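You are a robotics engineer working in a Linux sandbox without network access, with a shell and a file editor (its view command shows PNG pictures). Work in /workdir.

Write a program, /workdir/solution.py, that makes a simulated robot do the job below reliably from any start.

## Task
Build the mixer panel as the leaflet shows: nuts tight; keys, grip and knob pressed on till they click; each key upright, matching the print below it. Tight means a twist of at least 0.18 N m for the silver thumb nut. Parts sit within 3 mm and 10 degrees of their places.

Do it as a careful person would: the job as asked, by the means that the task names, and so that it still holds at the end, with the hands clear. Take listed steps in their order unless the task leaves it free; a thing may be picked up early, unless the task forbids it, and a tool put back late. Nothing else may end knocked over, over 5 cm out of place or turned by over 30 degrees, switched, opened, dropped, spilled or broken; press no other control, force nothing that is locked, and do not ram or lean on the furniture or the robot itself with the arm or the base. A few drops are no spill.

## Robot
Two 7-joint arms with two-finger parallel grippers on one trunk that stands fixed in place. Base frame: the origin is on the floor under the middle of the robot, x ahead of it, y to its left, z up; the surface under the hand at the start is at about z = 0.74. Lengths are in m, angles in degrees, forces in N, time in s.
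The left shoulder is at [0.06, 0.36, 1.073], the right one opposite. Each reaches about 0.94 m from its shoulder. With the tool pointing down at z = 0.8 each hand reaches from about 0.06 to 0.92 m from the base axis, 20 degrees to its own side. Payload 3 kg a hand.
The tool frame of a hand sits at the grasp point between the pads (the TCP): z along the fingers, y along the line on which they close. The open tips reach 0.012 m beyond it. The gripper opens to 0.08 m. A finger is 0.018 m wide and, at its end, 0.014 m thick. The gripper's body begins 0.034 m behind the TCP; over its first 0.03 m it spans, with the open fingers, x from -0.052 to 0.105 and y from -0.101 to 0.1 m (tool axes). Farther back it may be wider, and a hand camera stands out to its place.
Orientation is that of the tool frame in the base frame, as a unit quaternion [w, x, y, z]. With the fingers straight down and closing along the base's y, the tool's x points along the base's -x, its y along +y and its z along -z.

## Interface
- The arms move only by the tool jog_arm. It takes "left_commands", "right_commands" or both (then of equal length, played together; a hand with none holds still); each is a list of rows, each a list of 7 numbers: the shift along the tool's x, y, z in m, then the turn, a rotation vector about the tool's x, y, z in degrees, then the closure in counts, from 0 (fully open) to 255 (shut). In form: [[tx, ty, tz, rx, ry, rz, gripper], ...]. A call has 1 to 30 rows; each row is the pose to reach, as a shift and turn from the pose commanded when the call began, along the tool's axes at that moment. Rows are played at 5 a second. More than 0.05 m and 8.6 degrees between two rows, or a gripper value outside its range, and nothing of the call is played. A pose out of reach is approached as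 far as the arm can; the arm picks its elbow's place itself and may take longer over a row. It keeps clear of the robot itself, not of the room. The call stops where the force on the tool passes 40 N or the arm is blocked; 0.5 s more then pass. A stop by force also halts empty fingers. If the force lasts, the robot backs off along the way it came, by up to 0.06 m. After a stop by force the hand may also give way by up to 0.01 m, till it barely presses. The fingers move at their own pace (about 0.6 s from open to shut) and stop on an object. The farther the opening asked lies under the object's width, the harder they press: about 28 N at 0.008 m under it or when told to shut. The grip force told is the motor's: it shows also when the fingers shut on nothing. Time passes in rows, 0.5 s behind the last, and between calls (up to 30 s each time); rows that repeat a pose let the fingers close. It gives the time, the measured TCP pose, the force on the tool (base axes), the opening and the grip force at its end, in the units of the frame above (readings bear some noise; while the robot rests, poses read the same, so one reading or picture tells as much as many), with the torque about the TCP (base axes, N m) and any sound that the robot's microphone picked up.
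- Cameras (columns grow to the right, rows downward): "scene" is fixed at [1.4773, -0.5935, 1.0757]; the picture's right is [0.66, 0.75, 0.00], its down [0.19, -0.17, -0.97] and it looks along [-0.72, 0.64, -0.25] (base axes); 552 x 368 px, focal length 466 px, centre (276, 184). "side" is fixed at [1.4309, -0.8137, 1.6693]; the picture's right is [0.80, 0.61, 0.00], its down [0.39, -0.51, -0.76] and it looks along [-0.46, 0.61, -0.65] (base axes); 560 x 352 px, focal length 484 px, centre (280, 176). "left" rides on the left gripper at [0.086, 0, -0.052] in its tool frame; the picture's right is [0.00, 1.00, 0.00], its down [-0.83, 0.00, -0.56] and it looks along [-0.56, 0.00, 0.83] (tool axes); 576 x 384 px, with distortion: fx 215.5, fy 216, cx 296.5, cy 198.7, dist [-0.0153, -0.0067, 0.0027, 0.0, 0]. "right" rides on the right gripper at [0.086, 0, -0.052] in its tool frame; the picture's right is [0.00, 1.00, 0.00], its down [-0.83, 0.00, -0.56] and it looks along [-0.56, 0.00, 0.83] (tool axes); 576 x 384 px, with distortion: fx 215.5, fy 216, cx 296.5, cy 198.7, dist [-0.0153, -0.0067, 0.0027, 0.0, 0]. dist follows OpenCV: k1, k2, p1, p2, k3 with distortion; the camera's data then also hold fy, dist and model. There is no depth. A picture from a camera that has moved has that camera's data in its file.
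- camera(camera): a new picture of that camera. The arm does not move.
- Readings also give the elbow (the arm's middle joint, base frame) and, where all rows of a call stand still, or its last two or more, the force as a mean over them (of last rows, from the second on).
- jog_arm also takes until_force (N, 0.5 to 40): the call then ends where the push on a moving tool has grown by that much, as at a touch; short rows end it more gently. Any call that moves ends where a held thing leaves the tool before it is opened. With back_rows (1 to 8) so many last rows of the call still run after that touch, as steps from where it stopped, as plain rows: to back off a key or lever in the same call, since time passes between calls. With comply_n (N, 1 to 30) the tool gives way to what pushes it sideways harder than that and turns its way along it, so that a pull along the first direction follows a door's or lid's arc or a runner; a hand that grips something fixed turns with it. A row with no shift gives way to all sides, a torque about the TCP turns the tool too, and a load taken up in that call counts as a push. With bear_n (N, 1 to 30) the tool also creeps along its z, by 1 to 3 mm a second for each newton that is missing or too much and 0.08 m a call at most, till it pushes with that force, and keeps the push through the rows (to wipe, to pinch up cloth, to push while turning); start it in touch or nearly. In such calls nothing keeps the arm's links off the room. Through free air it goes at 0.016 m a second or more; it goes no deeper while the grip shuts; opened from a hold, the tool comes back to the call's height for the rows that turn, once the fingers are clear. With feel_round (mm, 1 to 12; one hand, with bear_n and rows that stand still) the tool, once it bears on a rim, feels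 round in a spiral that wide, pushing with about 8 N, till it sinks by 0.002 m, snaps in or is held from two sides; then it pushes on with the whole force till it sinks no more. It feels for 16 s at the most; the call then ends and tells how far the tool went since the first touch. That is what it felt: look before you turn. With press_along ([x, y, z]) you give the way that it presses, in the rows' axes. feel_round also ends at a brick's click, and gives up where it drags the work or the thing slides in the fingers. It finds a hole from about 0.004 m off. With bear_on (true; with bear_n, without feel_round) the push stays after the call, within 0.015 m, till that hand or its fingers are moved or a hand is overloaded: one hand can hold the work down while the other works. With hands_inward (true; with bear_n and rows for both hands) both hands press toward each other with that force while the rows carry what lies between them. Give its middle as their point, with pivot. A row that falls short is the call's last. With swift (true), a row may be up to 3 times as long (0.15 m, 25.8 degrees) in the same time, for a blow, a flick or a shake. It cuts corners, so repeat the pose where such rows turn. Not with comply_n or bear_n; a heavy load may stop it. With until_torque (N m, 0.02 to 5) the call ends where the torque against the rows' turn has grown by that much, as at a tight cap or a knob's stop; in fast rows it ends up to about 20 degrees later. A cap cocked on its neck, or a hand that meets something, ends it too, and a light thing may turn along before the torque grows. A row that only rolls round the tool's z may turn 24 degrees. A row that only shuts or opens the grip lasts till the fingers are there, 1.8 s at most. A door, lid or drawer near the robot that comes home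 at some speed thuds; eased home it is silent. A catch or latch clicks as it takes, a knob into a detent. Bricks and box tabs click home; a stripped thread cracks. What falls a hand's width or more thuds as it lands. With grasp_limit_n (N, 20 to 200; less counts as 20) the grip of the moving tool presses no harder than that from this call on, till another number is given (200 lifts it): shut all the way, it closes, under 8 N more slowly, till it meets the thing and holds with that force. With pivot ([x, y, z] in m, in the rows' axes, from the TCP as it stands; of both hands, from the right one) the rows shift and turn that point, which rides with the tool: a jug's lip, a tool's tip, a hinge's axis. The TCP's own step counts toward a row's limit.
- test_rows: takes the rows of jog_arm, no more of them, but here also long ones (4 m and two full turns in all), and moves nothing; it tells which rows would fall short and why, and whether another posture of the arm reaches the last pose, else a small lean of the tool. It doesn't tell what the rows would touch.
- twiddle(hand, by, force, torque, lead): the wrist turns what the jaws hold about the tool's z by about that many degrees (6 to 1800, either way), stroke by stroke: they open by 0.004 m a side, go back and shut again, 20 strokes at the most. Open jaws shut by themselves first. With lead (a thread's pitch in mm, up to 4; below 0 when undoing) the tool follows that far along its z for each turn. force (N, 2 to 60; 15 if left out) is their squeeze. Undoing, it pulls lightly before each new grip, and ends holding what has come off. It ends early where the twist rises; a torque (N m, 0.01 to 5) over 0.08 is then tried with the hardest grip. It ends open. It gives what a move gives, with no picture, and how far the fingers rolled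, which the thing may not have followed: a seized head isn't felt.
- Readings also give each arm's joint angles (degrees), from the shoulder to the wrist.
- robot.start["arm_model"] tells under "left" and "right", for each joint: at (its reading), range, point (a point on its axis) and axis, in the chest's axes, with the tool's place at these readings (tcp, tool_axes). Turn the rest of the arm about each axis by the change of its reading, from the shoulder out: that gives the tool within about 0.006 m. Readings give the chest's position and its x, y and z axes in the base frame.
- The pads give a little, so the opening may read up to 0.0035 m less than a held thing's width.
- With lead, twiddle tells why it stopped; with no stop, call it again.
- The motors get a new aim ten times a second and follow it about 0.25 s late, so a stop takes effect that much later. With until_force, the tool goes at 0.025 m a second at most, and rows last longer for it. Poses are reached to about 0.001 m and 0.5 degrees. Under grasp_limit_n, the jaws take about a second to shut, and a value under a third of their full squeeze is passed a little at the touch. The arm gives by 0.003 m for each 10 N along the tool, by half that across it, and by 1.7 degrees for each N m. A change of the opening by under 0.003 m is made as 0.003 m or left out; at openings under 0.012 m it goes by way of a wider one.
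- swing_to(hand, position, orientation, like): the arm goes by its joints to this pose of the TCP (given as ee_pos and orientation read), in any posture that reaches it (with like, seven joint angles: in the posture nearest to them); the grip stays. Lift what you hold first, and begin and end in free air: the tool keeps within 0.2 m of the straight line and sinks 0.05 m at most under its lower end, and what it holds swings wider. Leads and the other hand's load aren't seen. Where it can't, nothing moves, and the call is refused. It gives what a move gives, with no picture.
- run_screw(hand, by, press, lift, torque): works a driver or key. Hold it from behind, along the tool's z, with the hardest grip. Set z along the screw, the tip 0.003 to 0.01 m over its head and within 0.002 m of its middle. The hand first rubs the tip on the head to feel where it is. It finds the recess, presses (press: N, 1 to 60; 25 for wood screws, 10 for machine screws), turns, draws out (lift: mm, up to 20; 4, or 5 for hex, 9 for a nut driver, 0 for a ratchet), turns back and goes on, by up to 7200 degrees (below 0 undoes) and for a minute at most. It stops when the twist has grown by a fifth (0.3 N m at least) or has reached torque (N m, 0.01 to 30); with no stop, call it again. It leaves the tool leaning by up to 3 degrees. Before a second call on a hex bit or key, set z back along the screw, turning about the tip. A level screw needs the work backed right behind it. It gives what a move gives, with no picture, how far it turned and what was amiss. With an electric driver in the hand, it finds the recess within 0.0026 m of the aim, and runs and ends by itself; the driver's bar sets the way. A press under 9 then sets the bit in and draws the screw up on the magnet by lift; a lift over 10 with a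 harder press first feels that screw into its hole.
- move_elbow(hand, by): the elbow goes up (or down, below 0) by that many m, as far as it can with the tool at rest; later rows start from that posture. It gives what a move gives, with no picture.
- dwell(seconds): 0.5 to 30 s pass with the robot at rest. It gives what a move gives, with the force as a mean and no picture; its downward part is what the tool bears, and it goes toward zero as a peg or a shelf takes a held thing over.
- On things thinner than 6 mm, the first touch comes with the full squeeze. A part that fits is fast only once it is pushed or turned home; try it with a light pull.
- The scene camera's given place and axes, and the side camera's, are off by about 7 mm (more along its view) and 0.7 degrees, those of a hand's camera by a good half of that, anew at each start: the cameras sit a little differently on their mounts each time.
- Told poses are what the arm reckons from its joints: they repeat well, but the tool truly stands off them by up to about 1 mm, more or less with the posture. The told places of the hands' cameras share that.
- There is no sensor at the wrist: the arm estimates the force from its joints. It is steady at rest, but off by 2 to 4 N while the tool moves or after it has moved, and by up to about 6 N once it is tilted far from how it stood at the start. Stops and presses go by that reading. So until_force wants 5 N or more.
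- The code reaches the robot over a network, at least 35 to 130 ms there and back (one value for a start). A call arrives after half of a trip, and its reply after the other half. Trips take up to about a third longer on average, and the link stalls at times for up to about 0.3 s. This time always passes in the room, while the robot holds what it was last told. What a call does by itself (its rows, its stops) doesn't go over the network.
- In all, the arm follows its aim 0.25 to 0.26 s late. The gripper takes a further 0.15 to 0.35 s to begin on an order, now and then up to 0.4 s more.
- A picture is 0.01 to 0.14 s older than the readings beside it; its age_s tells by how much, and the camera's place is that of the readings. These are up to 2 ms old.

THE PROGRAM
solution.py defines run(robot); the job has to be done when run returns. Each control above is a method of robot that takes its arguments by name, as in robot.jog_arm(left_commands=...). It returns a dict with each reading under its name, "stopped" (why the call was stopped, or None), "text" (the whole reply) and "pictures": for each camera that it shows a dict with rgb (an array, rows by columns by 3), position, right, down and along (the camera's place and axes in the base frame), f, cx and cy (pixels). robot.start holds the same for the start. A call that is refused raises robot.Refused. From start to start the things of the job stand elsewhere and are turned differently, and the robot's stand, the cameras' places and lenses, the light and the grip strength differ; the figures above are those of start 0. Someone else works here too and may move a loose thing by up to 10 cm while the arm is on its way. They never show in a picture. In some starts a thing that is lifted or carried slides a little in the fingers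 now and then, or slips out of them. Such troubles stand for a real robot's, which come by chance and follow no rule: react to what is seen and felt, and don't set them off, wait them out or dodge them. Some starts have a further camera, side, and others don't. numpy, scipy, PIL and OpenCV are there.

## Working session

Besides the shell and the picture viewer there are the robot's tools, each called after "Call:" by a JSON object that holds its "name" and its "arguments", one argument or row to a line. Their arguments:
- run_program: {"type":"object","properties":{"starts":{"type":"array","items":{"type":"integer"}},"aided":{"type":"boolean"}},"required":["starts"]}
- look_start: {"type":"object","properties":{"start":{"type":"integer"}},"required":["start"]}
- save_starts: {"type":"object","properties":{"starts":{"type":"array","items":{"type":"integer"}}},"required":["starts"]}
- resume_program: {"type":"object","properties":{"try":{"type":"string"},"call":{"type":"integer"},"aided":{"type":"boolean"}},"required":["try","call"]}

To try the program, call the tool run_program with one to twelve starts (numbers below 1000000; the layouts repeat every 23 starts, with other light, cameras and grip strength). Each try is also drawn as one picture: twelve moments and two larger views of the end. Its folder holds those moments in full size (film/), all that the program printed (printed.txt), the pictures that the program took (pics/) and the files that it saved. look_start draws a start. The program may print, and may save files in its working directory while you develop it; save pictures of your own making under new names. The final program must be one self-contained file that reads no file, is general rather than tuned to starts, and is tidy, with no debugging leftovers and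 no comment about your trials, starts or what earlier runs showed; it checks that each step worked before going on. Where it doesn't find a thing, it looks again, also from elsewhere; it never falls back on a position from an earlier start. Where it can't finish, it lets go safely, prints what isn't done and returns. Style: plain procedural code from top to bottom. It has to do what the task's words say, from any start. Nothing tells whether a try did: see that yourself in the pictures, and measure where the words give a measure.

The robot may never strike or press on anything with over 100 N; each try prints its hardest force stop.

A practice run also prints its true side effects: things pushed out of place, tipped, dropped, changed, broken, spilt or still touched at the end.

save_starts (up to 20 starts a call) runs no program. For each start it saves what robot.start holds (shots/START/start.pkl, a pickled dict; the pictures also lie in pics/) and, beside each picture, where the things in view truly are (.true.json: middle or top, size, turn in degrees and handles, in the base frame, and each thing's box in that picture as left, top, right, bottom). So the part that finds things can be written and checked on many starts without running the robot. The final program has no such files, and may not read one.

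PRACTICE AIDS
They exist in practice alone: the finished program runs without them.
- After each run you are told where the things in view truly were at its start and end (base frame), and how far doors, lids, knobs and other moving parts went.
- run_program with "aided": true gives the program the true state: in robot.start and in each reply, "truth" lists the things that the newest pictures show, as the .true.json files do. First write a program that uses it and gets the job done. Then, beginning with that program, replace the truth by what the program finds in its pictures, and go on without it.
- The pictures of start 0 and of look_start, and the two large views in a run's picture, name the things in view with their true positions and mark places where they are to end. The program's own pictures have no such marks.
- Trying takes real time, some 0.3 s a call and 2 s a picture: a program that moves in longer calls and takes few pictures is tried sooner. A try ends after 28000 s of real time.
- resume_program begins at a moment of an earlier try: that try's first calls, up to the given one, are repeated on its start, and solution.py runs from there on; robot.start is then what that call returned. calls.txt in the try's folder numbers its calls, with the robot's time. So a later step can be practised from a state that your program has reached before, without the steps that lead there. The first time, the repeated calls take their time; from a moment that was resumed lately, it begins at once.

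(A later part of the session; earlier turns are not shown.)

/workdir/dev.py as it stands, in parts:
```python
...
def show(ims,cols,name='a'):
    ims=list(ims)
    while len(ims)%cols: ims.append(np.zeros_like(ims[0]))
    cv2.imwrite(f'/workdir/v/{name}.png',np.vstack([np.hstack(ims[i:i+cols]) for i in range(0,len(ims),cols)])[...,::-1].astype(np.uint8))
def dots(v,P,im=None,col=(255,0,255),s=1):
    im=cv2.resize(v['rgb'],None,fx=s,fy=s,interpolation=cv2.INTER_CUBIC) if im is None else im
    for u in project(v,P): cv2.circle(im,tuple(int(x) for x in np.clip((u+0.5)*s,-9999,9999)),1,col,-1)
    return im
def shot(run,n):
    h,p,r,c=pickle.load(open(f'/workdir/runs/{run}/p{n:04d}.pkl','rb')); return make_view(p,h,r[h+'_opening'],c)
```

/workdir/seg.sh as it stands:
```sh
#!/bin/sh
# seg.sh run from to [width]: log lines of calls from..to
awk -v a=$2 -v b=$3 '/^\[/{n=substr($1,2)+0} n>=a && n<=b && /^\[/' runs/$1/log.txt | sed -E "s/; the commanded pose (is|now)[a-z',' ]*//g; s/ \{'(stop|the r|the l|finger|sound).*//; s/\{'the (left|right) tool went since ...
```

```bash
cd /workdir; cat src/i_inspect.py src/n_run.py src/l_fit.py; cat src/z_dev.py
```

```text
# ---------------------------------------------------------------- looking at one part

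def place_in(view, part):
    """Where the patch lies that may be this small part."""
    allowed = (view["free"] > 0) & ~hidden_by(view, covered_boxes(), 0)
    places = [place for place, _, _ in patches(view, part["kind"], allowed)
              if np.linalg.norm((place - place_of(part))[:2]) < 0.025]
    return min(places or [place_of(part)], key=lambda place: np.linalg.norm(place - place_of(part)))


def measure_small(view, part):
    """Enter the exact pose of a small part of which it is known how it lies."""
    kind, known, place = part["kind"], part["pose"], place_in(view, part)
    if is_lying(known):
        pose, overlap = fit_outline(view, kind, resting(kind, *place[:2], axis_yaw(known), roll_of(known)))
        sound = gap(pose, known)[1] < 25
    else:
        pose, overlap = fit_resting(view, kind, place, roll_of(known))
        sound = face_evidence(view, kind, pose) > -0.1
        if kind in KEYS and is_upright(pose):
            part["name"], pose, legible = read_legend(view, kind, pose)
            sound = legible > 0.55
    part["exact"] = bool(sound and overlap > 0.75)
    if not part["exact"]:
        raise Moved(f"a {kind} part is not where it was")
    part["pose"] = pose


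def measure_large(view, part):
    """Enter the exact pose of a large part. The board or the plate may have fallen and lie askew."""
    model = EDGES[part["kind"]]
    guesses = [spot_near([view], part), part["pose"]]
    fits = [fit_edges([view], model, flat_pose(*guess[:2, 3], yaw_of(guess)), (12, 8, 5, 3, 2, 1.5)) for guess in guesses]
    pose = fits[int(fits[1][1] > fits[0][1] + 0.1)][0]
    afloat, share, _ = fit_edges([view], model, pose, (8, 5, 3, 2, 1.5), (0, 1, 2, 5))
    pose = flat_pose(*afloat[:2, 3], yaw_of(afloat))
    if abs(afloat[2, 3] - TABLE) > 0.004:
        share = 0.0
    if share < 0.7 and part["kind"] != "chassis":
        guesses = [part["pose"]] + [nudged(rough, np.r_[0, 0, 0, lean, 0])
                                    for rough in (spot_near([view], part, TABLE + height) for height in (0.012, 0.03, 0.045))
                                    for lean in ((0, 0), (0.2, 0), (-0.2, 0), (0, 0.12), (0, -0.12))]
        askew, met, _ = max((fit_edges([view], model, guess, (20, 14, 10, 7, 5, 3, 2, 1.5), range(6)) for guess in guesses),
                            key=lambda fit: fit[1])
        if met > share + 0.1 and is_askew(askew):
            pose, share = askew, met
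    if share < 0.55:
        part["exact"] = False
        shun(view["hand"], view["tool"])
        raise Moved(f"the {part['name']} is not where it was")
    part.update(pose=pose, exact=True)


def is_askew(pose):
    return pose[2, 3] > TABLE + 0.003 or tilt_of(pose) > 1.5


def measure_panel(view):
    """Enter where the panel stands, by the edges of its top layer."""
    layer = top_layer()
    if layer["kind"] == "chassis":
        return measure_large(view, layer)
    standing = np.array([row for part in world["parts"] if part["fitted"] for row in part_rows(part)])
    hidden = hidden_by(view, standing, 2, layer["pose"][2, 3] + 0.004)
    if robot_state[view["hand"]]["load"] is not None:
        hidden |= silhouette(view, apply(view["tool"], robot_state[view["hand"]]["load"]), 6)
    open_view = {**view, "free": view["free"] * ~hidden}
    for guess, least, reach in ((lambda: layer["pose"], 0.0, 0.003), (lambda: layer["pose"], 0.15, 0.03),
                                (lambda: spot_near([view], layer), 0.15, 0.2)):
        pose, share, _ = fit_edges([open_view], EDGES[layer["kind"]], guess(), (10, 6, 3, 2, 1.5), (0, 1, 2, 5), 0.002, least)
        if share > 0.5 and abs(pose[2, 3] - layer["pose"][2, 3]) < 0.003 and gap(pose, layer["pose"])[0] < reach:
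            return move_panel(pose)
    shun(view["hand"], view["tool"])
    raise Moved("the panel is not where it was")


def best_vantage(part, hands=HANDS, near=None):
    """A hand and a tool pose for a close look at a part, best near a given pose of the tool."""
    small = part["kind"] in PIECES
    points = apply(part["pose"], np.vstack(PIECES[part["kind"]]) if small else EDGES[part["kind"]][::4, :3])
    for distances in ((0.125,), (0.17, 0.22)) if small else ((0.15, 0.21), (0.28,)):
        choices = [(slant / 15 + strain + 8 * (1 - in_picture(hand, tool, points))
                    + (effort(hand, tool) if near is None else 2 * effort(hand, tool, near)), hand, tool)
                   for hand in hands for tool, slant, strain in vantage_points(hand, place_of(part), distances)]
        if choices:
            return min(choices, key=lambda choice: choice[0])[1:]
    raise NoWay(f"no hand gets a look at the {part['name'] or part['kind']}")


def inspect(part, hands=HANDS, near=None):
    (measure_small if part["kind"] in PIECES else measure_large)(look_from(*best_vantage(part, hands, near)), part)


def inspect_panel(hands=HANDS, near=None):
    """Measure the panel, and keep its picture to tell later whether something has fallen on it."""
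    hand, tool = best_vantage(top_layer(), hands, near)
    view = look_from(hand, tool)
    measure_panel(view)
    world["panel picture"] = {"view": view, "tool": tool, "panel": panel(), "fitted": fitted_count()}


def fitted_count():
    return sum(part["fitted"] + part.get("tight", 0) for part in world["parts"])


def panel_picture():
    """The last picture of the panel, if the panel is still as it shows."""
    kept = world.get("panel picture")
    return kept if kept and kept["fitted"] == fitted_count() and gap(kept["panel"], panel())[0] < 0.003 else None


def side_look(kind, pose, views):
    """A slanted view of a small part from a new side, of an end face if it is lying; None if there is none."""
    place, choices = middle_of(kind, pose), []
    known = np.array([unit(view["camera"][:3, 3] - place) for view in views])
    for hand in HANDS:
        for tool, _, strain in vantage_points(hand, place, (0.125,)):
            sight = unit((tool @ NOMINAL_MOUNT)[:3, 3] - place)
            facing = min(0.8, abs(sight[:2] @ unit(pose[:2, 2]))) if is_lying(pose) else min(0.6, np.hypot(*sight[:2]))
            if np.linalg.norm(known - sight, axis=1).min() > 0.4 and facing > 0.4:
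                choices.append((strain + effort(hand, tool) / 2 - 20 * facing, hand, tool))
    return look_from(*min(choices, key=lambda choice: choice[0])[1:]) if choices else None


def examine(part):
    """Find what a small part is and how it lies: from above and, while that is in doubt, from the side."""
    views = [look_from(*best_vantage(part))]
    place = place_in(views[0], part)
    guesses = [[0.06 * is_upright(pose), kind, pose] for kind in LOOKALIKES.get(part["kind"], (part["kind"],))
               for pose in ways_to_lie(views[0], kind, place)]
    while guesses and views[-1] is not None:
        for guess in guesses:
            guess[0] += 2 * fit_outline(views[-1], *guess[1:], free=False)[1] + face_evidence(views[-1], *guess[1:])
        guesses.sort(key=lambda guess: -guess[0])
        if len(views) == 5 or len(guesses) == 1 or guesses[0][0] - guesses[1][0] > 0.24:
            break
        views.append(side_look(*guesses[0][1:], views))
    if not guesses:
        raise Moved(f"a {part['kind']} part is not where it was")
    _, kind, pose = guesses[0]
    part.update(kind=kind, name=kind, pose=pose)
    measure_small(views[0], part)
    strike_off([other for other in loose_parts() if other is not part and np.linalg.norm(place_of(other) - place_of(part)) < 0.013])


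def confirm(part):
    """Look at a small part from close by, unless that is done. One that isn't there is struck off the list."""
    if not any(part is other for other in world["parts"]):
        return False
    try:
        if not part["exact"]:
            examine(part)
    except Moved:
        strike_off([part])
    return part["exact"]


def find_front(chassis):
    """Turn the chassis' frame so that the orange stripe is on its front wall."""
    along = np.linspace(-0.12, 0.12, 25)
    walls = [apply(chassis["pose"], np.c_[along, np.full(25, 0.075 * side), np.full(25, 0.006)]) for side in (-1, 1)]
    choices = []
    for hand, (number, wall) in itertools.product(HANDS, enumerate(walls)):
        outward = chassis["pose"][:3, 1] * (2 * number - 1)
        for target in (wall[5], wall[19]):
            for tool, _, strain in vantage_points(hand, target, (0.17, 0.26)):
                facing = unit((tool @ NOMINAL_MOUNT)[:3, 3] - target) @ outward
                if facing > 0.3:
                    choices.append((strain + effort(hand, tool) - 5 * min(facing, 0.6) - 4 * in_picture(hand, tool, wall),
                                    hand, number, tool))
    bare = [0, 0]
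    while choices:
        _, hand, number, tool = min(choices, key=lambda choice: choice[0])
        view = look_from(hand, tool)
        strip = np.stack([walls[number] + [0, 0, z] for z in np.arange(-0.008, 0.018, 0.001)])
        tint = lookup(view["tint"], project(view, strip))
        in_sight = lookup(view["free"], project(view, strip)).min(0) > 0.99
        orange = ((tint[..., 0] > 0.9) & (tint[..., 1] < 0.7 * tint[..., 0])).any(0)[in_sight]
        dark = (np.median(tint[10:20, :, 2], 0) < -0.2)[in_sight]
        bare[number] += in_sight.sum() > 10 and dark.mean() > 0.7 and orange.mean() < 0.2
        if in_sight.sum() > 6 and orange.mean() > 0.6:
            front = number
        elif bare[number] >= 2 or bare[number] and all(choice[2] == number for choice in choices):
            front = 1 - number
        else:
            others = [choice for choice in choices if choice[2] != number]
            choices = others + [(cost + 3, *rest) for cost, *rest in choices if rest[1] == number and gap(rest[2], tool)[1] > 30]
            continue
        chassis["pose"] = chassis["pose"] @ flat_pose(0, 0, 180 * front, 0)
        world["front known"] = True
        return
    raise Trouble("the chassis' front can't be told")


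# ---------------------------------------------------------------- getting over trouble

def free_hand(hand):
    """Put back what the hand still holds, and lift it clear."""
    arm = robot_state[hand]
    arm["aim"] = tcp(hand)
    part = next((part for part in world["parts"] if part.get("held") == hand), None)
    if part is not None and is_held(part):
        if arm["aim"][2, 3] < TABLE + 0.09:
            slide(hand, raised(arm["aim"], 0.03), 0.005)
        try:
            put_down(part, part["pose"])
        except Trouble:
            if is_held(part):
                raise
    if part is not None:
        if part["held"]:
            world.update({"lost at": tcp(hand)[:3, 3], "outdated": True, "check panel": part["kind"] in PIECES})
        part.update(held=None, exact=False)
        arm["load"] = None
    if arm["aim"][2, 3] < TABLE + 0.07:
        slide(hand, raised(arm["aim"], 0.04), 0.01)


def stray_on_panel(kept):
    """Where something lies on the panel that its last picture doesn't show; None if there is nothing."""
    view, layer = look_from(kept["view"]["hand"], kept["tool"]), top_layer()
    level = layer["pose"][2, 3] + (0.006 if layer["kind"] == "chassis" else 0.002)
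    rows, columns = np.indices(view["free"].shape)
    points = on_plane(view, np.dstack([columns, rows]), level).reshape(*rows.shape, 3)
    before = project(kept["view"], apply(kept["panel"] @ inverse(panel()), points))
    change = np.log((view["smooth"] + 15) / (lookup(kept["view"]["smooth"], before) + 15))
    half = np.array(HALF_SIZE["chassis"])
    inside = silhouette(view, apply(layer["pose"], corners((*-half, 0), (*half, 0.02)))) \
        & (view["free"] * lookup(kept["view"]["free"], before) > 0.99)
    change = np.abs(cv2.GaussianBlur(change - np.median(change[inside], 0), (0, 0), 1)).max(-1)
    labels, count = ndimage.label(ndimage.binary_closing((change > 0.15) & inside, iterations=3))
    if count:
        patch = ndimage.binary_fill_holes(labels == 1 + np.argmax(np.bincount(labels.ravel())[1:]))
        ground = on_plane(view, np.c_[columns[patch], rows[patch]], level + 0.009)[:, :2].astype(np.float32)
        (x, y), sides, _ = cv2.minAreaRect(1000 * ground)
        if 11 < min(sides) and max(sides) < 60 and within(*apply(inverse(panel()), [x / 1000, y / 1000, 0])[:2], (0, 0, *half)):
            return flat_pose(x / 1000, y / 1000, 0, level)
    return None


def clear_panel():
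    """Put a small part that has fallen on the panel on the table."""
    strike_off([part for part in world["parts"] if part["kind"] == "stray"])
    pose = stray_on_panel(panel_picture()) if panel_picture() else None
    if pose is not None:
        stray = {"name": "fallen part", "kind": "stray", "pose": pose, "exact": True, "fitted": False}
        world["parts"].append(stray)
        if not set_aside(stray, boxes_of([footprint_row("chassis", panel(), 0.012)]), prices_near(place_of(stray))):
            raise NoWay("a fallen part can't be taken off the panel")
        strike_off([stray])
    world["check panel"] = False


def attempt(step, *arguments):
    """Do a step; after trouble, free the hands, look where things are and try again."""
    world.update({"fixture margin": 0.005, "shunned": []})
    troubles = []
    while len(troubles) < 16 and not (troubles and troubles.count(troubles[-1]) >= 5):
        try:
            if world.get("check panel"):
                clear_panel()
            if world.get("outdated"):
                search()
            return step(*arguments)
        except Trouble as trouble:
            print(trouble)
            troubles.append(str(trouble))
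            world["outdated"] = world.get("outdated") or isinstance(trouble, Moved) or len(troubles) % 2 == 0
            if isinstance(trouble, NoWay):
                world.update({"fixture margin": max(-0.004, world["fixture margin"] - 0.003), "margins": {}})
            for hand in HANDS:
                free_hand(hand)
    raise Trouble("giving up")


# ---------------------------------------------------------------- the job

def place_chassis():
    chassis = part_named("chassis")
    inspect_panel()
    if not world.get("front known"):
        find_front(chassis)
    bring_chassis()


def run(robot):
    steps = [("calibrating the cameras", survey), ("placing the chassis", place_chassis)]
    steps += [(f"fitting the {name}", fit_flat, name) for name in ("board", "plate")]
    steps += [(f"tightening nut {number}", screw_on, stud) for number, stud in enumerate(STUDS, 1)]
    steps += [(f"pressing on a {kind} part", press_on, kind) for kind in COUNTS if kind != "nut" for _ in range(COUNTS[kind])]
    connect(robot)
    try:
        while steps:
            attempt(*steps[0][1:])
            steps.pop(0)
    except (Trouble, robot.Refused) as trouble:
        print(f"{trouble}. Not done: {', '.join(step[0] for step in steps)}.")
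    for hand in HANDS:
        try:
            free_hand(hand)
            travel(hand, resting_pose(hand), make_room=False)
        except (Trouble, robot.Refused) as trouble:
            print(trouble)


# ---------------------------------------------------------------- fitting the board and the plate

SEAT_HEIGHT = {"chassis": 0.0, "board": 0.0183, "plate": 0.0274}
HOVER_HEIGHT = {"board": 0.052, "plate": 0.072}


def measure_in_hand(view, part):
    """Enter how a flat part sits between the fingers."""
    best = None
    for sag in (0, -0.06, 0.06):
        guess = nudged(view["tool"], [0, 0, 0, 0, sag, 0]) @ part["in_hand"]
        pose, share, _ = fit_edges([view], EDGES[part["kind"]], guess, (16, 12, 8, 5, 3, 2, 1.5), range(6))
        if best is None or share > best[1]:
            best = (pose, share)
    if best[1] < 0.4:
        raise Trouble(f"the {part['name']} does not sit right in the hand")
    part["in_hand"] = inverse(view["tool"]) @ best[0]
    robot_state[part["held"]]["load"] = apply(part["in_hand"], shape_points(part["kind"]))


def fit_flat(name):
    """Lower the board or the plate over the studs."""
    part, height = part_named(name), SEAT_HEIGHT[name]
    if not lies_on_panel(part):
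        bring_chassis()
    if not part["exact"]:
        inspect(part)
    plan = plan_flat(part, seat(0, 0, height))
    hand, hover = plan["hand"], HOVER_HEIGHT[name] - height
    if not lies_on_panel(part):
        inspect_panel([hand], plan["target"] @ plan["hold"])
    if gap(seat(0, 0, height), plan["target"])[0] > 0.01:
        raise Moved("the panel is not where it was")
    take(part, plan)
    travel(hand, raised(seat(0, 0, height) @ plan["hold"], hover + 0.008))
    measure_in_hand(look(hand), part)
    tool = seat(0, 0, height) @ inverse(part["in_hand"])
    slide(hand, raised(tool, hover))
    settle(hand, raised(tool, hover))
    lower(hand, tool, 0.002)
    for width in (3, 5):
        if tcp(hand)[2, 3] - tool[2, 3] > 0.003 and is_held(part):
            bear_down(hand, 10, width)
    check_held(part)
    if tcp(hand)[2, 3] - tool[2, 3] > 0.003:
        raise Moved(f"the {name} does not go down over the studs")
    let_go(part)
    part.update(fitted=True, pose=seat(0, 0, height))
    try:
        inspect_panel([hand])
    except Moved:
        part.update(fitted=False, exact=False)
        raise


import pickle, time, traceback, sys
LOG = open('log.txt', 'w')
def log(*a):
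    print(f"[{len(CALLS)} {robot_state.get('readings', {}).get('clock', 0):.0f}s]", *a, file=LOG, flush=True)
CALLS = []
def mm(v): return np.round(np.asarray(v) * 1000, 1).tolist()
def brief(p): return f"{mm(p[:3, 3])} y{yaw_of(p):.1f} t{tilt_of(p):.1f}"
class Spy:
    def __init__(self, robot): self.r = robot; self.start = robot.start; self.Refused = robot.Refused
    def __getattr__(self, name):
        def call(**k):
            r = getattr(self.r, name)(**k); CALLS.append(name)
            h = k.get('hand') or k.get('camera') or ('left' if 'left_commands' in k else 'right')
            st = [f.name for f in traceback.extract_stack()[-7:-1]]
            o = {a: b for a, b in k.items() if 'commands' not in a and a not in ('hand', 'camera')}
            if name == 'camera':
                arm = robot_state.get(h, {})
                pickle.dump((h, r['pictures'][h], dict(robot_state['readings'], text=''), arm.get('correction')), open(f'p{len(CALLS):04d}.pkl', 'wb'))
                log('camera', h, '/'.join(st[-4:]))
            elif h + '_ee_pos' in r:
                log(name, h, len(k.get(h + '_commands', [])), '/'.join(st[-4:-1]), o or '', mm(r[h + '_ee_pos']), 'F', r[h + '_wrist_force'], 'o', r[h + '_opening'], r[h + '_grip_force'], 'STOP ' + r['stopped'] if r['stopped'] else '',
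                    {a: b for a, b in r.items() if not a.startswith(('left', 'right', 'chest')) and a not in ('text', 'pictures', 'truth', 'clock', 'stopped')} or '')
                if 'leant' in r['text']: log('LEANT', r[h + '_joint angles'], r[h + '_elbow'], r[h + '_orientation'])
                if o or name != 'jog_arm' or r['stopped']: print('      ', ' | '.join(l for l in r['text'].splitlines() if not l.startswith(('left_', 'right_', 'chest', 'clock'))), file=LOG, flush=True)
            else: log(name, r.get('text'))
            return r
        return call
def checkpoint(name):
    pickle.dump((world, {k: v for k, v in robot_state.items() if k != 'robot'}, len(CALLS)), open(f'cp_{name}.pkl', 'wb'))
def restore(robot, path):
    w, s, n = pickle.load(open(path, 'rb')); world.clear(); world.update(w); robot_state.clear(); robot_state.update(s); robot_state['robot'] = robot; world.setdefault('shunned', []); CALLS[:] = [''] * n; note(robot.start)
def dump():
    for p in world['parts']: log('  ', p['kind'], p['name'], mm(place_of(p)), round(yaw_of(p['pose']), 1), p.get('exact'), p['fitted'])
def traced(name, show=lambda *a, **k: ''):
    f = globals()[name]
    def g(*a, **k):
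        t0 = time.time(); r = f(*a, **k)
        log('>>', name, show(r, *a), f'{time.time() - t0:.1f}s'); return r
    g.__name__ = name; globals()[name] = g
traced('plan_strokes', lambda r, *a: [(int(m), len(p) - 1, brief(p[-1])) for m, s, p in r])
traced('measure_large', lambda r, v, p: (p['name'], brief(p['pose'])))
traced('measure_small', lambda r, v, p: (p['name'], brief(p['pose'])))
traced('measure_panel', lambda r, v: brief(panel()))
traced('measure_in_hand', lambda r, v, p: mm(p['in_hand'][:3, 3]))
traced('lower', lambda r, *a: mm(r))
traced('take', lambda r, p, plan: (p['name'], plan['hand'], round(tilt_of(p['pose'] @ plan['hold'])), round(plan['cost'], 1), mm(difference(inverse(plan['hold']), p['in_hand']))))
traced('put_down', lambda r, p, t: (p['name'], brief(p['pose'])))
traced('search', lambda r: ' '.join(sorted(p['kind'] for p in loose_parts())))
traced('examine', lambda r, p: (p['name'], roll_of(p['pose']), brief(p['pose'])))
traced('stud_grip', lambda r, *a: r and (r[0], round(yaw_of(r[1][0])), round(tilt_of(r[1][0])), r[3]))
traced('stray_on_panel', lambda r, k: r is not None and brief(r))
_attempt, _print = attempt, print
def print(*a, **k):
    if 'file' not in k: log('TROUBLE', *a, '/'.join(f.name for f in traceback.extract_tb(sys.exc_info()[2])))
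    _print(*a, **k)
STEP = [0]
def attempt(step, *a):
    STEP[0] += 1
    if STEP[0] <= world.get('step', 0): return
    _attempt(step, *a); world['step'] = STEP[0]; log('DONE', step.__name__, a); checkpoint(str(STEP[0]))
    if STEP[0] == 20: inspect_panel(); cv2.imwrite('final.png', world['panel picture']['view']['rgb'][..., ::-1].astype(np.uint8))
_run, _connect = run, connect
RESUME = None
def connect(robot):
    st = robot.start
    if not RESUME or st.get('clock') == 0: return _connect(robot)
    def miss(path):
        s = pickle.load(open('/workdir/runs/' + path + '.pkl', 'rb'))[1]
        if 'clock' in st: return abs(st['clock'] - s['readings']['clock']) + np.abs(np.subtract(st['left_ee_pos'], s['readings']['left_ee_pos'])).sum()
        return min(np.abs(np.subtract(p['position'], s[h]['view']['picture']['position'])).sum() for h, p in st['pictures'].items())
    path = min(RESUME, key=miss); restore(robot, '/workdir/runs/' + path + '.pkl'); log('RESUMED', path, miss(path))
def run(robot):
    try: _run(Spy(robot))
    except Exception: log(traceback.format_exc()); _print(traceback.format_exc()[-300:])
    checkpoint('end'); _print('steps', world.get('step'), 'calls', len(CALLS))
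```

```bash
cd /workdir; grep -c LEANT runs/024_*/log.txt; ./seg.sh 024_start28 88 100 260; grep -n "does not click" runs/024_*/log.txt | cut -c1-120; cat dev.py | head -70
```

```text
runs/024_start24/log.txt:0
runs/024_start25/log.txt:0
runs/024_start26/log.txt:0
runs/024_start28/log.txt:0
runs/024_start30/log.txt:0
runs/024_start32/log.txt:0
runs/024_start33/log.txt:0
runs/024_start35/log.txt:0
runs/024_start37/log.txt:0
runs/024_start39/log.txt:0
runs/024_start42/log.txt:0
runs/024_start43/log.txt:0
[88 171s] left 3 put_down/let_go/set_jaws  [633.4, 429.8, 757.1] F [0.9, -0.9, 0.1] o 0.0275 0.0  
[89 172s] left 4 put_down/let_go/slide  [633.2, 429.5, 792.3] F [1.8, -1.1, 0.3] o 0.0275 0.0  
[89 174s] >> put_down ('green 2', '[635.1, 430.1, 740.0] y0.1 t0.0') 18.5s
[90 174s] left 9 examine/look_from/travel  [760.8, 187.2, 820.9] F [0.3, -1.0, 0.2] o 0.0795 0.1  
[91 177s] camera left g/examine/look_from/look
[92 177s] left 3 side_look/look_from/travel  [701.9, 190.4, 795.6] F [1.2, -1.1, -1.1] o 0.0795 0.1  
[93 184s] camera left examine/side_look/look_from/look
[93 184s] >> measure_small ('nut', '[693.0, 190.3, 740.0] y4.7 t0.0') 0.6s
[93 184s] >> examine ('nut', 0, '[693.0, 190.3, 740.0] y4.7 t0.0') 29.1s
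[94 184s] left 4 inspect/look_from/travel  [761.3, 165.2, 821.0] F [0.3, -1.0, 0.2] o 0.0795 0.1  
[95 187s] camera left take/inspect/look_from/look
[95 187s] >> measure_small ('nut', '[693.3, 190.5, 740.0] y-0.5 t0.0') 0.1s
[96 187s] left 4 g/take/travel  [692.9, 190.6, 789.5] F [1.4, -0.1, 0.3] o 0.0455 0.0  
[97 188s] left 8 g/take/slide {'until_force': 14} [693.0, 190.7, 759.3] F [1.9, -0.1, 0.5] o 0.0455 0.0  
[98 190s] left 3 g/take/set_jaws  [693.0, 190.7, 759.3] F [2.0, -0.1, 0.4] o 0.0136 0.0  
[99 192s] left 3 g/take/set_jaws  [693.0, 190.7, 759.3] F [1.9, -0.1, 0.4] o 0.0455 0.1  
[99 194s] TROUBLE the nut is not between the fingers place_chassis/bring_chassis/clear_out/set_aside/carry_to_table/take
[100 194s] left 6 free_hand/slide  [693.1, 190.8, 798.8] F [0.2, -0.9, -0.6] o 0.0455 0.1  
runs/024_start28/log.txt:831:[536 1688s] TROUBLE the red 1 does not click attempt/press_on
runs/024_start42/log.txt:558:[373 1309s] TROUBLE the green 4 does not click attempt/press_on
import pickle,json,glob,os,time
for _f in sorted(glob.glob('/workdir/src/[a-y]_*.py')): exec(compile(open(_f).read(),_f,'exec'))
STARTS=(1,2,3,5,8,12,14,16,20,23)
def truth(i):
    th={}
    for f in glob.glob(f'/workdir/shots/{i%23}/pics/*.true.json'):
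        for t in json.load(open(f))['things']: th[(t['name'],tuple(t['centre']))]=t
    return list(th.values())
def survey_views(i):
    world.clear(); world.update(parts=[],shunned=[])
    return [make_view(p,h,0.08,None) for h,r,p in pickle.load(open(f'/workdir/runs/008_start{i}/survey.pkl','rb'))]
def show(ims,cols,name='a'):
    ims=list(ims)
    while len(ims)%cols: ims.append(np.zeros_like(ims[0]))
    cv2.imwrite(f'/workdir/v/{name}.png',np.vstack([np.hstack(ims[i:i+cols]) for i in range(0,len(ims),cols)])[...,::-1].astype(np.uint8))
def dots(v,P,im=None,col=(255,0,255),s=1):
    im=cv2.resize(v['rgb'],None,fx=s,fy=s,interpolation=cv2.INTER_CUBIC) if im is None else im
    for u in project(v,P): cv2.circle(im,tuple(int(x) for x in np.clip((u+0.5)*s,-9999,9999)),1,col,-1)
    return im
def shot(run,n):
    h,p,r,c=pickle.load(open(f'/workdir/runs/{run}/p{n:04d}.pkl','rb')); return make_view(p,h,r[h+'_opening'],c)
```

```bash
cd /workdir; cat src/d_small.py src/e_room.py
```

```text
# ---------------------------------------------------------------- the small parts

COUNTS = {"nut": 4, "red": 4, "green": 4, "yellow": 1, "white": 1, "knob": 1, "grip": 1}
KEYS = ("red", "green", "yellow", "white")
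LOOKALIKES = {"nut": ("nut", "white"), "white": ("nut", "white"), "grip": ("grip", "nut")}
KEY_HALF, KEY_TOP = 0.009, 0.016
NUT_RADIUS, NUT_TOP = 0.013, 0.017
KNOB_RADIUS, KNOB_TOP = 0.01, 0.02
BAR_HALF, BAR_RADIUS, BAR_HEIGHT = 0.022, 0.008, 0.02


def barrel(radius, low, high):
    return np.vstack([circle(0, 0, radius, z, 20)[:, :3] for z in (low, high)])


# The convex pieces of each kind, standing as on the panel. A stray is any part that has fallen on the panel.
PIECES = {**{kind: [corners((-KEY_HALF, -KEY_HALF, 0), (KEY_HALF, KEY_HALF, KEY_TOP))] for kind in KEYS},
          "nut": [barrel(NUT_RADIUS, 0.006, NUT_TOP), barrel(0.007, 0, 0.006)],
          "knob": [barrel(KNOB_RADIUS, 0, KNOB_TOP)], "stray": [barrel(NUT_RADIUS, 0, KEY_TOP)],
          "grip": [barrel(BAR_RADIUS, -BAR_HALF, BAR_HALF)[:, [2, 0, 1]] + [0, 0, BAR_HEIGHT],
                   corners((-0.009, -0.0075, 0), (0.009, 0.0075, BAR_HEIGHT))]}
# How a part can lie on the table, as its roll about its own x; for each, the roll at which to let it go to right it.
ROLLS = {**dict.fromkeys(KEYS + ("knob",), {0: 0, 90: 22, 180: 112}),
         "nut": {0: 0, 45: 0, 90: 22, 180: 107}, "grip": {0: 0, 90: 10}}


def roll_of(pose):
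    return round(np.degrees(np.arccos(np.clip(pose[2, 2], -1, 1))))


def is_upright(pose):
    return roll_of(pose) < 25


def is_lying(pose):
    return 25 <= roll_of(pose) < 155


def outline_of(kind, pose):
    """The pieces of a part that stand out in a picture. The flanks of a standing nut mirror the table."""
    if kind != "nut" or is_lying(pose):
        return PIECES[kind]
    head, collar = PIECES[kind]
    return [head[20:]] if is_upright(pose) else [np.vstack([head[:20], collar[:20]])]


def likeness(view, kind):
    """Per pixel, from 0 to 1, how much it looks like a part of this kind. A lying nut may mirror the table."""
    red, green, light = np.moveaxis(view["tint"], -1, 0)

    def ramp(values, low, high):
        return np.clip((values - low) / (high - low), 0, 1)
    pale = ramp(red, 0.85, 0.7) * ramp(np.abs(green - 0.45 * red), 0.16, 0.1)
    neutral = ramp(red, 0.08, 0.26) * pale
    if kind == "lying nut":
        return ramp(cv2.GaussianBlur(red.clip(-0.1, 0.1), (0, 0), 1.5), 0.025, 0.07) * pale
    if kind == "red":
        return ramp(red - 1.5 * green, 0.25, 0.75)
    if kind == "green":
        return ramp(green - 0.5 * red, 0.1, 0.36) * ramp(red, 0.95, 0.75)
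    if kind == "yellow":
        return ramp(red, 0.55, 1.05) * ramp(green - 0.45 * red, 0.0, 0.15)
    if kind == "knob":
        return ramp(-red, 0.1, 0.4)
    if kind == "grip":
        return np.maximum(neutral * ramp(light, 0.25, 0.1), ramp(light, -0.85, -1.15) * ramp(red, -0.3, -0.15))
    return neutral * ramp(light, -0.55, -0.25)


def drawn(view, pieces, pose, pixels, grow=0.0):
    """How far these pixels lie in the picture of a body, from 0 to 1."""
    depth = np.full(len(pixels), -np.inf)
    for piece in pieces:
        hull = cv2.convexHull(project(view, apply(pose, piece)).astype(np.float32), returnPoints=False)[:, 0]
        ends = project(view, apply(pose, piece[hull]))
        inward = unit(np.roll(ends, -1, 0) - ends) @ [[0, 1], [-1, 0]]
        depth = np.maximum(depth, (pixels @ inward.T - (ends * inward).sum(1)).min(1))
    return np.clip(0.5 + (depth + grow) / 2.5, 0, 1)


def filled(alike, near, convex):
    """The likeness of the largest patch nearby alone, with its legend or hole filled in."""
    labels, count = ndimage.label(cv2.morphologyEx((near & (alike > 0.5)).astype(np.uint8), cv2.MORPH_CLOSE, np.ones((3, 3))))
    if not count:
        return alike
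    patch = (labels == 1 + np.argmax(np.bincount(labels.ravel())[1:])).astype(np.uint8)
    if convex:
        cv2.fillConvexPoly(patch, cv2.convexHull(cv2.findNonZero(patch)), 1)
    patch = ndimage.binary_fill_holes(patch).astype(np.uint8)
    return np.maximum(alike * cv2.dilate(patch, np.ones((5, 5))), cv2.erode(patch, np.ones((3, 3))))


def fit_outline(view, kind, pose, free=True):
    """Slide and turn a part on its level till it covers its picture. Gives the pose and the overlap, 0 to 1."""
    looks = "lying nut" if kind == "nut" and is_lying(pose) else kind
    if looks not in view["likeness"]:
        view["likeness"][looks] = likeness(view, looks)
    pieces, middle, shares = outline_of(kind, pose), pose_of(middle_of(kind, pose)), np.zeros(3)

    def moved(x, y, yaw):
        return middle @ flat_pose(0.005 * x * free, 0.005 * y * free, 29 * yaw * free, 0) @ inverse(middle) @ pose
    for margin in (8, 4) if free else (6,):
        near = np.any([silhouette(view, apply(moved(*shares), piece), margin) for piece in pieces], 0)
        rows, columns = np.nonzero(near & (view["free"] > 0))
        if len(rows) < 30:
            return pose, 0.0
        pixels, seen = np.c_[columns, rows].astype(float), filled(view["likeness"][looks], near, len(pieces) == 1)[rows, columns]
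        fit = least_squares(lambda v: np.r_[drawn(view, pieces, moved(*v[1:]), pixels, v[0]) - seen, 2 * v[0], 0.3 * v[1:]],
                            np.r_[0, shares], x_scale=0.3, max_nfev=25 if free else 1, xtol=1e-3, ftol=1e-4)
        shares = fit.x[1:]
    model = drawn(view, pieces, moved(*shares), pixels, fit.x[0])
    return moved(*shares), float(np.minimum(model, seen).sum() / (np.maximum(model, seen).sum() + 1e-6))


def resting(kind, x, y, yaw, roll=0.0, level=TABLE):
    """A part that rests on a level with its middle over x, y."""
    rolled = pose_of(np.zeros(3), turn("x", roll))
    return flat_pose(x, y, yaw, level) @ shifted(rolled, -np.append(middle_of(kind, rolled)[:2], bottom_of(kind, rolled)))


def middle_of(kind, pose):
    points = np.vstack(PIECES[kind])
    return apply(pose, (points.min(0) + points.max(0)) / 2)


def bottom_of(kind, pose):
    return apply(pose, np.vstack(PIECES[kind]))[:, 2].min()


def axis_yaw(pose):
    """The direction of a part's own x."""
    return float(np.degrees(np.arctan2(pose[1, 0], pose[0, 0])))


def fit_resting(view, kind, place, roll, level=TABLE):
    """The pose of a part that rests about there with this roll, and its overlap."""
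    if kind in KEYS:
        yaws = (0, 30, 60)
    else:
        yaws = range(0, 180 if kind == "knob" or roll == 0 else 360, 45) if roll % 180 or kind == "grip" else (0,)
    return max((fit_outline(view, kind, resting(kind, *place[:2], yaw, roll, level)) for yaw in yaws), key=lambda fit: fit[1])


def ways_to_lie(view, kind, place):
    """The poses in which a part may lie about there, going by its outline alone."""
    fits = []
    for roll in ROLLS[kind]:
        fits.append(fit_resting(view, kind, place, roll))
        pose, overlap = fits[-1]
        if roll % 180 and overlap > 0.6:
            fits += [fit_outline(view, kind, resting(kind, *middle_of(kind, pose)[:2], axis_yaw(pose) + yaw, roll))
                     for yaw in ((90, 180, 270) if kind in KEYS or kind == "knob" else (180,))]
    return [pose for pose, overlap in fits if overlap > max(0.7, max(fit[1] for fit in fits) - 0.14)]


# The strokes of the legends, in mm on the key's top; a word counts as one faint stroke.
UNDERLINE = [(-4, -6.4), (4, -6.4)]
DIGITS = {"1": [(-2.7, 4.3), (0.3, 6), (0.3, -3.6), (-2.8, -3.6), (3.2, -3.6)],
          "2": [(-2.8, 3.8), (-2, 5.5), (0, 6), (2, 5.5), (2.6, 3.6), (1.5, 1.5), (-1.8, -1.3), (-2.9, -3.6), (3.2, -3.6)],
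          "3": [(-2.8, 4), (-1.8, 5.7), (0, 6), (2, 5.4), (2.4, 3.6), (1.4, 1.9), (-0.8, 1.3), (1.6, 0.8), (2.7, -1.2),
                (2, -3.2), (0, -3.8), (-2, -3.3), (-3, -1.8)],
          "4": [(1.6, -4), (1.6, 6), (1, 6), (-3.6, -1.4), (3.7, -1.4)]}
WORD = [(-5, 1.3), (5, 1.3)]


def sketch(*strokes):
    """A blurred picture, 15 mm square, of strokes given with their widths and strengths."""
    canvas = np.zeros((150, 150), np.float32)
    for points, width, strength in strokes:
        cv2.polylines(canvas, [(np.array(points) * [10, -10] + 75).astype(np.int32)], False, strength, int(width * 10))
    return cv2.GaussianBlur(cv2.resize(canvas, (30, 30), interpolation=cv2.INTER_AREA), (0, 0), 1.0)


LEGENDS = {**{kind: {f"{kind} {digit}": sketch((UNDERLINE, 1.3, 1), (stroke, 1.7, 1)) for digit, stroke in DIGITS.items()}
              for kind in ("red", "green")},
           **{kind: {kind: sketch((UNDERLINE, 1.3, 1), (WORD, 4.2, 0.4))} for kind in ("yellow", "white")}}
HOLE = sketch(([(0, 0), (0, 0)], 7, 1))


def face_picture(view, pose, z):
    """A part's face at its own height z, 17 mm square, in logarithms of red, green and blue."""
    steps = np.arange(-16.5, 17) * 0.0005
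    x, y = np.meshgrid(steps, -steps)
    return np.log(lookup(view["smooth"], project(view, apply(pose, np.stack([x, y, np.full_like(x, z)], -1)))) + 8)


def match(ink, drawing):
    """How well a face's ink matches a drawing, 1 at the most; faint ink counts for little."""
    ink = np.ascontiguousarray(ink, np.float32)
    return float(cv2.matchTemplate(ink, drawing, cv2.TM_CCOEFF_NORMED).max() * min(1.0, ink[3:-3, 3:-3].std() / 0.05))


def read_legend(view, kind, pose):
    """What a key's top shows: its name, its pose with the legend upright, and how well that matches."""
    readings = []
    for quarter in range(4):
        turned = pose @ flat_pose(0, 0, 90 * quarter, 0)
        top = face_picture(view, turned, KEY_TOP)
        ink = np.exp(top[..., 2] - top[..., 2].mean()) if kind in ("red", "green") else -top[..., 0]
        readings += [(name, turned, match(ink, legend)) for name, legend in LEGENDS[kind].items()]
    return max(readings, key=lambda entry: entry[2])


def face_evidence(view, kind, pose):
    """How far the top or the underside, where one is in sight, looks as it should: from about -0.5 to 0.5."""
    facing = unit(view["camera"][:3, 3] - middle_of(kind, pose)) @ pose[:3, 2]
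    weight = np.clip((abs(facing) - 0.35) / 0.25, 0, 1)
    if not weight or kind == "grip":
        return 0.0
    if facing > 0 and kind in KEYS:
        return weight * (max(0.0, read_legend(view, kind, pose)[2]) - 0.42)
    height = np.vstack(PIECES[kind])[:, 2].max() if facing > 0 else 0.0
    hole = max(0.0, match(-face_picture(view, pose, height).max(-1), HOLE)) - 0.42
    return weight * (min(0.05, -hole) if facing > 0 and kind == "knob" else hole)


# ---------------------------------------------------------------- what stands in the room

def box_row(pose, block, margin, lean=0.0):
    """A box: x, y, cosine and sine of its yaw, half length, half width, top, the margin to keep, its front's lean."""
    x, y, z = apply(pose, [*block[:2], block[4]])
    return [x, y, *heading(yaw_of(pose))[:2], block[2], block[3], z + np.abs(pose[2, :2]) @ block[2:4], margin, lean]


def bounds_row(points, top, margin):
    (x, y), (length, width), yaw = cv2.minAreaRect(np.asarray(points, np.float32)[:, :2] * 1000)
    return [x / 1000, y / 1000, *heading(yaw)[:2], length / 2000, width / 2000, top, margin, 0.0]


def boxes_of(*lists):
    return np.array([row for rows in lists for row in rows]).reshape(-1, 9)


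def fixture_rows():
    return [box_row(pose, (0, 0, *FIXTURES[colour][:3]), world["fixture margin"], FIXTURES[colour][3])
            for colour, pose in world.get("fixtures", [])]


def part_rows(part):
    if part["kind"] in BLOCKS:
        return [box_row(part["pose"], block, 0.001 if part["exact"] or part["fitted"] else 0.005) for block in BLOCKS[part["kind"]]]
    if part["exact"]:
        points = apply(part["pose"], np.vstack(PIECES[part["kind"]]))
        return [bounds_row(points, points[:, 2].max(), 0.001 * (world["fixture margin"] > 0))]
    half = 0.022 if part["kind"] == "grip" else 0.013
    return [box_row(flat_pose(*middle_of(part["kind"], part["pose"])[:2], 0), (0, 0, half, half, 0.02), 0.003)]


def neighbour_rows():
    """Boxes to the left and right of the table, where other benches and their things may stand."""
    if "inland" not in world:
        return []
    top = MAP_Y[0, world["inland"].any(0)]
    return [box_row(flat_pose(0.8, y, 0), (0, 0, 0.6, 0.3, 0.15), 0) for y in (top.min() - 0.37, top.max() + 0.37)]


def obstacles(*ignored):
    """The boxes that stand for the room and for all parts but these and those in a hand."""
    return boxes_of(fixture_rows(), neighbour_rows(), *(part_rows(part) for part in world["parts"]
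                                                        if not part.get("held") and not any(part is other for other in ignored)))


def distances(points, boxes):
    """From each point to each box, less that box's margin."""
    x, y = points[:, :1] - boxes[:, 0], points[:, 1:2] - boxes[:, 1]
    ahead, setback = x * boxes[:, 2] + y * boxes[:, 3], boxes[:, 8] * (np.minimum(points[:, 2:3], boxes[:, 6]) - TABLE)
    beyond = np.stack([np.maximum((ahead + setback - boxes[:, 4]) / np.hypot(1, boxes[:, 8]), -ahead - boxes[:, 4]),
                       np.abs(y * boxes[:, 2] - x * boxes[:, 3]) - boxes[:, 5], points[:, 2:3] - boxes[:, 6]])
    return np.sqrt((beyond.clip(0) ** 2).sum(0)) + beyond.max(0).clip(None, 0) - boxes[:, 7]


def least_distance(points, boxes, radii=0.0):
    """The least distance between balls and boxes, 0.05 at the most."""
    middle = (points.min(0) + points.max(0)) / 2
    reach = np.linalg.norm(points - middle, axis=1).max() + np.max(radii) + 0.05
    boxes = boxes[(distances(middle[None], boxes)[0] < reach) & (boxes[:, 6] > (points[:, 2] - radii).min() - 0.05)]
    return min(0.05, float((distances(points, boxes).min(1) - radii).min())) if len(boxes) else 0.05


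def cell_values(cells, points):
    """Values of a map at these places."""
    rows = np.clip(((points[..., 0] - MAP_X[0, 0]) / CELL).round().astype(int), 0, cells.shape[0] - 1)
    columns = np.clip(((points[..., 1] - MAP_Y[0, 0]) / CELL).round().astype(int), 0, cells.shape[1] - 1)
    return cells[rows, columns]


def hidden_by(view, boxes, grow=2, floor=TABLE):
    """The pixels that these boxes cover, from a level up."""
    mask = np.zeros(view["rgb"].shape[:2], bool)
    for x, y, cos, sin, half_x, half_y, top, _, lean in boxes[boxes[:, 6] > floor]:
        frame = flat_pose(x, y, np.degrees(np.arctan2(sin, cos)))
        mask |= silhouette(view, apply(frame, solid(half_x, half_y, top - TABLE, lean, floor - TABLE)), grow)
    return mask


def patches(view, kind, allowed):
    """Patches of a kind's colour and about its size: for each its place, its size against the kind's, its brightness."""
    mask = cv2.morphologyEx((likeness(view, kind) > 0.5).astype(np.uint8), cv2.MORPH_CLOSE, np.ones((3, 3)))
    count, labels, stats, centres = cv2.connectedComponentsWithStats(mask * allowed)
    found = []
    for label in np.flatnonzero((stats[:, 4] > 12) & (stats[:, 4] < 6000) & (np.arange(count) > 0)):
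        place = on_plane(view, centres[label], TABLE + 0.012)[0]
        if np.linalg.norm(place - view["camera"][:3, 3]) > 0.75 or cell_values(world["inland"], place) < 0.01:
            continue
        usual = cv2.contourArea(cv2.convexHull(project(view, apply(resting(kind, *place[:2], 0), np.vstack(PIECES[kind])))
                                               .astype(np.float32)))
        inside = labels == label
        size = stats[label, 4] / (usual + 1)
        cut_off = (mask > 0) & ~inside & ndimage.binary_dilation(inside, np.ones((3, 3)))
        if 0.22 < size < 2.6 and cut_off.sum() < 0.9 * np.sqrt(stats[label, 4]):
            found.append((place, size, float(view["tint"][inside, 2].mean())))
    return found


def spot_small(views, boxes):
    """The small parts outside these boxes, as pairs of a kind and a place, the surest first.

    Until they are seen from close by, the white key passes for a nut, and a tilted nut may pass for the grip.
    """
    allowed = [(view["free"] > 0) & ~hidden_by(view, boxes, 1) for view in views]
    found = []
    for kind in ("red", "green", "yellow", "knob", "grip", "nut"):
        groups = []
        for view, mask in zip(views, allowed):
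            for place, size, light in patches(view, kind, mask):
                dim = light < 0.05 and (size < 0.45 or cell_values(world["inland"], place) < 0.04)
                if light < -0.35 if kind == "grip" else kind != "nut" or not dim:
                    weight = min(size, 1.0) ** 2 / np.linalg.norm(place - view["camera"][:3, 3]) ** 2
                    group = next((g for g in groups if np.linalg.norm(g[0] / g[1] - place) < 0.022), None)
                    if group is None:
                        groups.append([weight * place, weight])
                    else:
                        group[:] = group[0] + weight * place, group[1] + weight
            if kind not in ("grip", "nut"):
                mask &= ~ndimage.binary_dilation(likeness(view, kind) > 0.7, iterations=2)
        for total, weight in sorted(groups, key=lambda g: -g[1]):
            if all(np.linalg.norm(total / weight - place) > 0.018 for _, place in found):
                found.append((kind, total / weight))
    return found
```

```bash
cd /workdir; cat t12.py | head -20; cat > t40.py <<'E'
from dev import *
vs=[shot('024_start28',n) for n in (91,93,95)]
show([dots(v,np.array([[0.693,0.190,0.74]])) for v in vs],2)
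E
python3 t40.py; sed -n 815,832p runs/024_start28/log.txt | cut -c1-330; echo; sed -n 542,559p runs/024_start42/log.txt | cut -c1-330
```

```text
from t5 import *
import re
def shots(run):
    out=[]
    for l in open(f'runs/{run}/log.txt'):
        m=re.match(r'\[(\d+) \d+s\] SHOT (\w+) (\[.*\])',l)
        if m: out.append((int(m[1]),m[2],np.array(eval(m[3]))/1000))
    return out
def crop(v,p,r=42,s=1.8,im=None):
    u=project(v,p); M=np.array([[s,0,s*(r-u[0])],[0,s,s*(r-u[1])]]); return cv2.warpAffine(v['rgb'] if im is None else im,M,(int(2*r*s),)*2,flags=cv2.INTER_CUBIC)
if __name__=='__main__':
    ims=[]
    for run in ('019_start4','019_start14','019_start10'):
        load(f'runs/{run}/cp_2.pkl')
        for n,k,p in shots(run):
            im=crop(shot(run,n),p); cv2.putText(im,f'{run[9:]}:{n}',(2,12),0,.4,(255,255,0)); ims.append(im)
    print(len(ims)); show(ims,12)
[527 1673s] >> measure_panel [699.1, 171.4, 740.0] y-85.7 t0.0 0.0s
[528 1673s] jog_arm left 2 press_on/bring_over/slide  [697.4, 261.3, 801.6] F [1.3, -1.3, -1.4] o 0.0174 34.2  
[529 1674s] jog_arm left 9 press_on/g/lower {'until_force': 8} [697.9, 261.2, 787.3] F [0.7, -0.5, 0.2] o 0.0174 34.0 STOP stopped in row 8 (left hand): the force on the tool changed by as much as was asked; the commanded pose now lies on the row's line, as far along as the tool got {'stopped in row 8 (left hand)': "the force on
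       left joints allow a turn about the tool's z of: [160.0, -230.0] | stopped in row 8 (left hand): the force on the tool changed by as much as was asked; the commanded pose now lies on the row's line, as far along as the tool got
[529 1676s] >> lower 1.1 4.6s
[530 1676s] jog_arm left 8 attempt/press_on/bear_down {'bear_n': 28, 'press_along': [0.002826568140196179, 0.00011002211444500359, 0.999995999195838]} [697.9, 261.1, 787.0] F [-12.9, 0.2, 27.9] o 0.0174 34.0  
       left joints allow a turn about the tool's z of: [160.0, -230.0]
[531 1678s] jog_arm left 2 press_on/ease_sideways/slide  [697.8, 261.0, 786.9] F [-10.7, 0.6, 27.5] o 0.0174 34.1  
[532 1679s] jog_arm left 8 attempt/press_on/bear_down {'bear_n': 28, 'press_along': [0.0018727003899458375, -0.012670738856332266, 0.9999179693205257]} [697.8, 261.0, 786.9] F [-11.4, 0.6, 29.0] o 0.0174 34.0  
       left joints allow a turn about the tool's z of: [160.0, -230.0]
[533 1682s] jog_arm left 2 press_on/ease_sideways/slide  [697.8, 260.9, 786.8] F [-8.9, 1.1, 28.5] o 0.0174 33.9  
[534 1682s] jog_arm left 8 attempt/press_on/bear_down {'bear_n': 30, 'press_along': [0.0019746990434613854, -0.015497486110082967, 0.9998779567967058]} [697.7, 260.9, 786.8] F [-8.3, 0.1, 30.0] o 0.0174 33.8  
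       left joints allow a turn about the tool's z of: [160.0, -230.0]
[535 1685s] jog_arm left 2 press_on/ease_sideways/slide  [697.7, 260.9, 786.8] F [-5.6, 0.0, 29.2] o 0.0174 34.2  
[536 1686s] jog_arm left 8 attempt/press_on/bear_down {'bear_n': 30, 'press_along': [0.0007142264097718953, -0.019788272882503757, 0.9998039378482981]} [697.4, 260.9, 786.4] F [-5.6, 0.0, 29.3] o 0.0174 34.0  
       left joints allow a turn about the tool's z of: [160.0, -230.0]
[536 1688s] TROUBLE the red 1 does not click attempt/press_on
[537 1688s] jog_arm left 8 attempt/free_hand/slide  [695.1, 261.7, 800.3] F [1.3, -0.2, -1.2] o 0.0174 33.8  

[364 1293s] jog_arm right 2 press_on/bring_over/slide  [492.7, -224.6, 800.9] F [0.0, -1.6, -1.7] o 0.0177 29.2  
[365 1294s] jog_arm right 2 bring_over/settle/slide  [493.5, -223.8, 801.7] F [0.1, -1.7, -2.8] o 0.0177 28.7  
[366 1295s] jog_arm right 2 bring_over/settle/slide  [492.9, -223.2, 801.7] F [0.5, -1.7, -1.2] o 0.0177 28.8  
[367 1296s] jog_arm right 9 press_on/g/lower {'until_force': 8} [492.5, -223.6, 787.0] F [-0.6, -0.4, -0.4] o 0.0177 28.7 STOP stopped in row 8 (right hand): the force on the tool changed by as much as was asked; the commanded pose now lies on the row's line, as far along as the tool got {'stopped in row 8 (right hand)': "the fo
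       right joints allow a turn about the tool's z of: [130.0, -290.0] | stopped in row 8 (right hand): the force on the tool changed by as much as was asked; the commanded pose now lies on the row's line, as far along as the tool got
[367 1298s] >> lower 0.9 4.3s
[368 1298s] jog_arm right 8 attempt/press_on/bear_down {'bear_n': 28, 'press_along': [-0.002271274184817683, -0.0016869463769174512, 0.9999959977547405]} [492.6, -224.1, 786.3] F [-8.8, -4.1, 27.5] o 0.0177 29.0  
       right joints allow a turn about the tool's z of: [130.0, -290.0]
[369 1301s] jog_arm right 2 press_on/ease_sideways/slide  [492.7, -224.1, 786.2] F [-5.6, -4.0, 26.8] o 0.0177 29.0  
[370 1302s] jog_arm right 8 attempt/press_on/bear_down {'bear_n': 28, 'press_along': [0.0005081239822516698, -0.010186485502462601, 0.9999479873089032]} [492.8, -224.1, 786.2] F [-5.6, -4.8, 29.6] o 0.0177 29.5  
       right joints allow a turn about the tool's z of: [130.0, -290.0]
[371 1304s] jog_arm right 2 press_on/ease_sideways/slide  [492.8, -224.2, 786.2] F [-6.4, -4.7, 30.0] o 0.0177 29.0  
[372 1305s] jog_arm right 8 attempt/press_on/bear_down {'bear_n': 30, 'press_along': [0.004157708960372775, -0.012755107142500027, 0.9999100062995593]} [492.9, -224.3, 786.0] F [-4.8, -2.4, 28.6] o 0.0177 28.8  
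       right joints allow a turn about the tool's z of: [130.0, -290.0]
[373 1307s] jog_arm right 8 attempt/press_on/bear_down {'bear_n': 30, 'press_along': [0.0038616794806031105, -0.014732777179494106, 0.9998840096272013]} [492.9, -224.3, 786.0] F [-4.2, -3.7, 30.8] o 0.0177 29.0  
       right joints allow a turn about the tool's z of: [130.0, -290.0]
[373 1309s] TROUBLE the green 4 does not click attempt/press_on
[374 1309s] jog_arm right 8 attempt/free_hand/slide  [491.2, -224.3, 804.3] F [1.3, -1.0, -1.5] o 0.0177 29.7  
```

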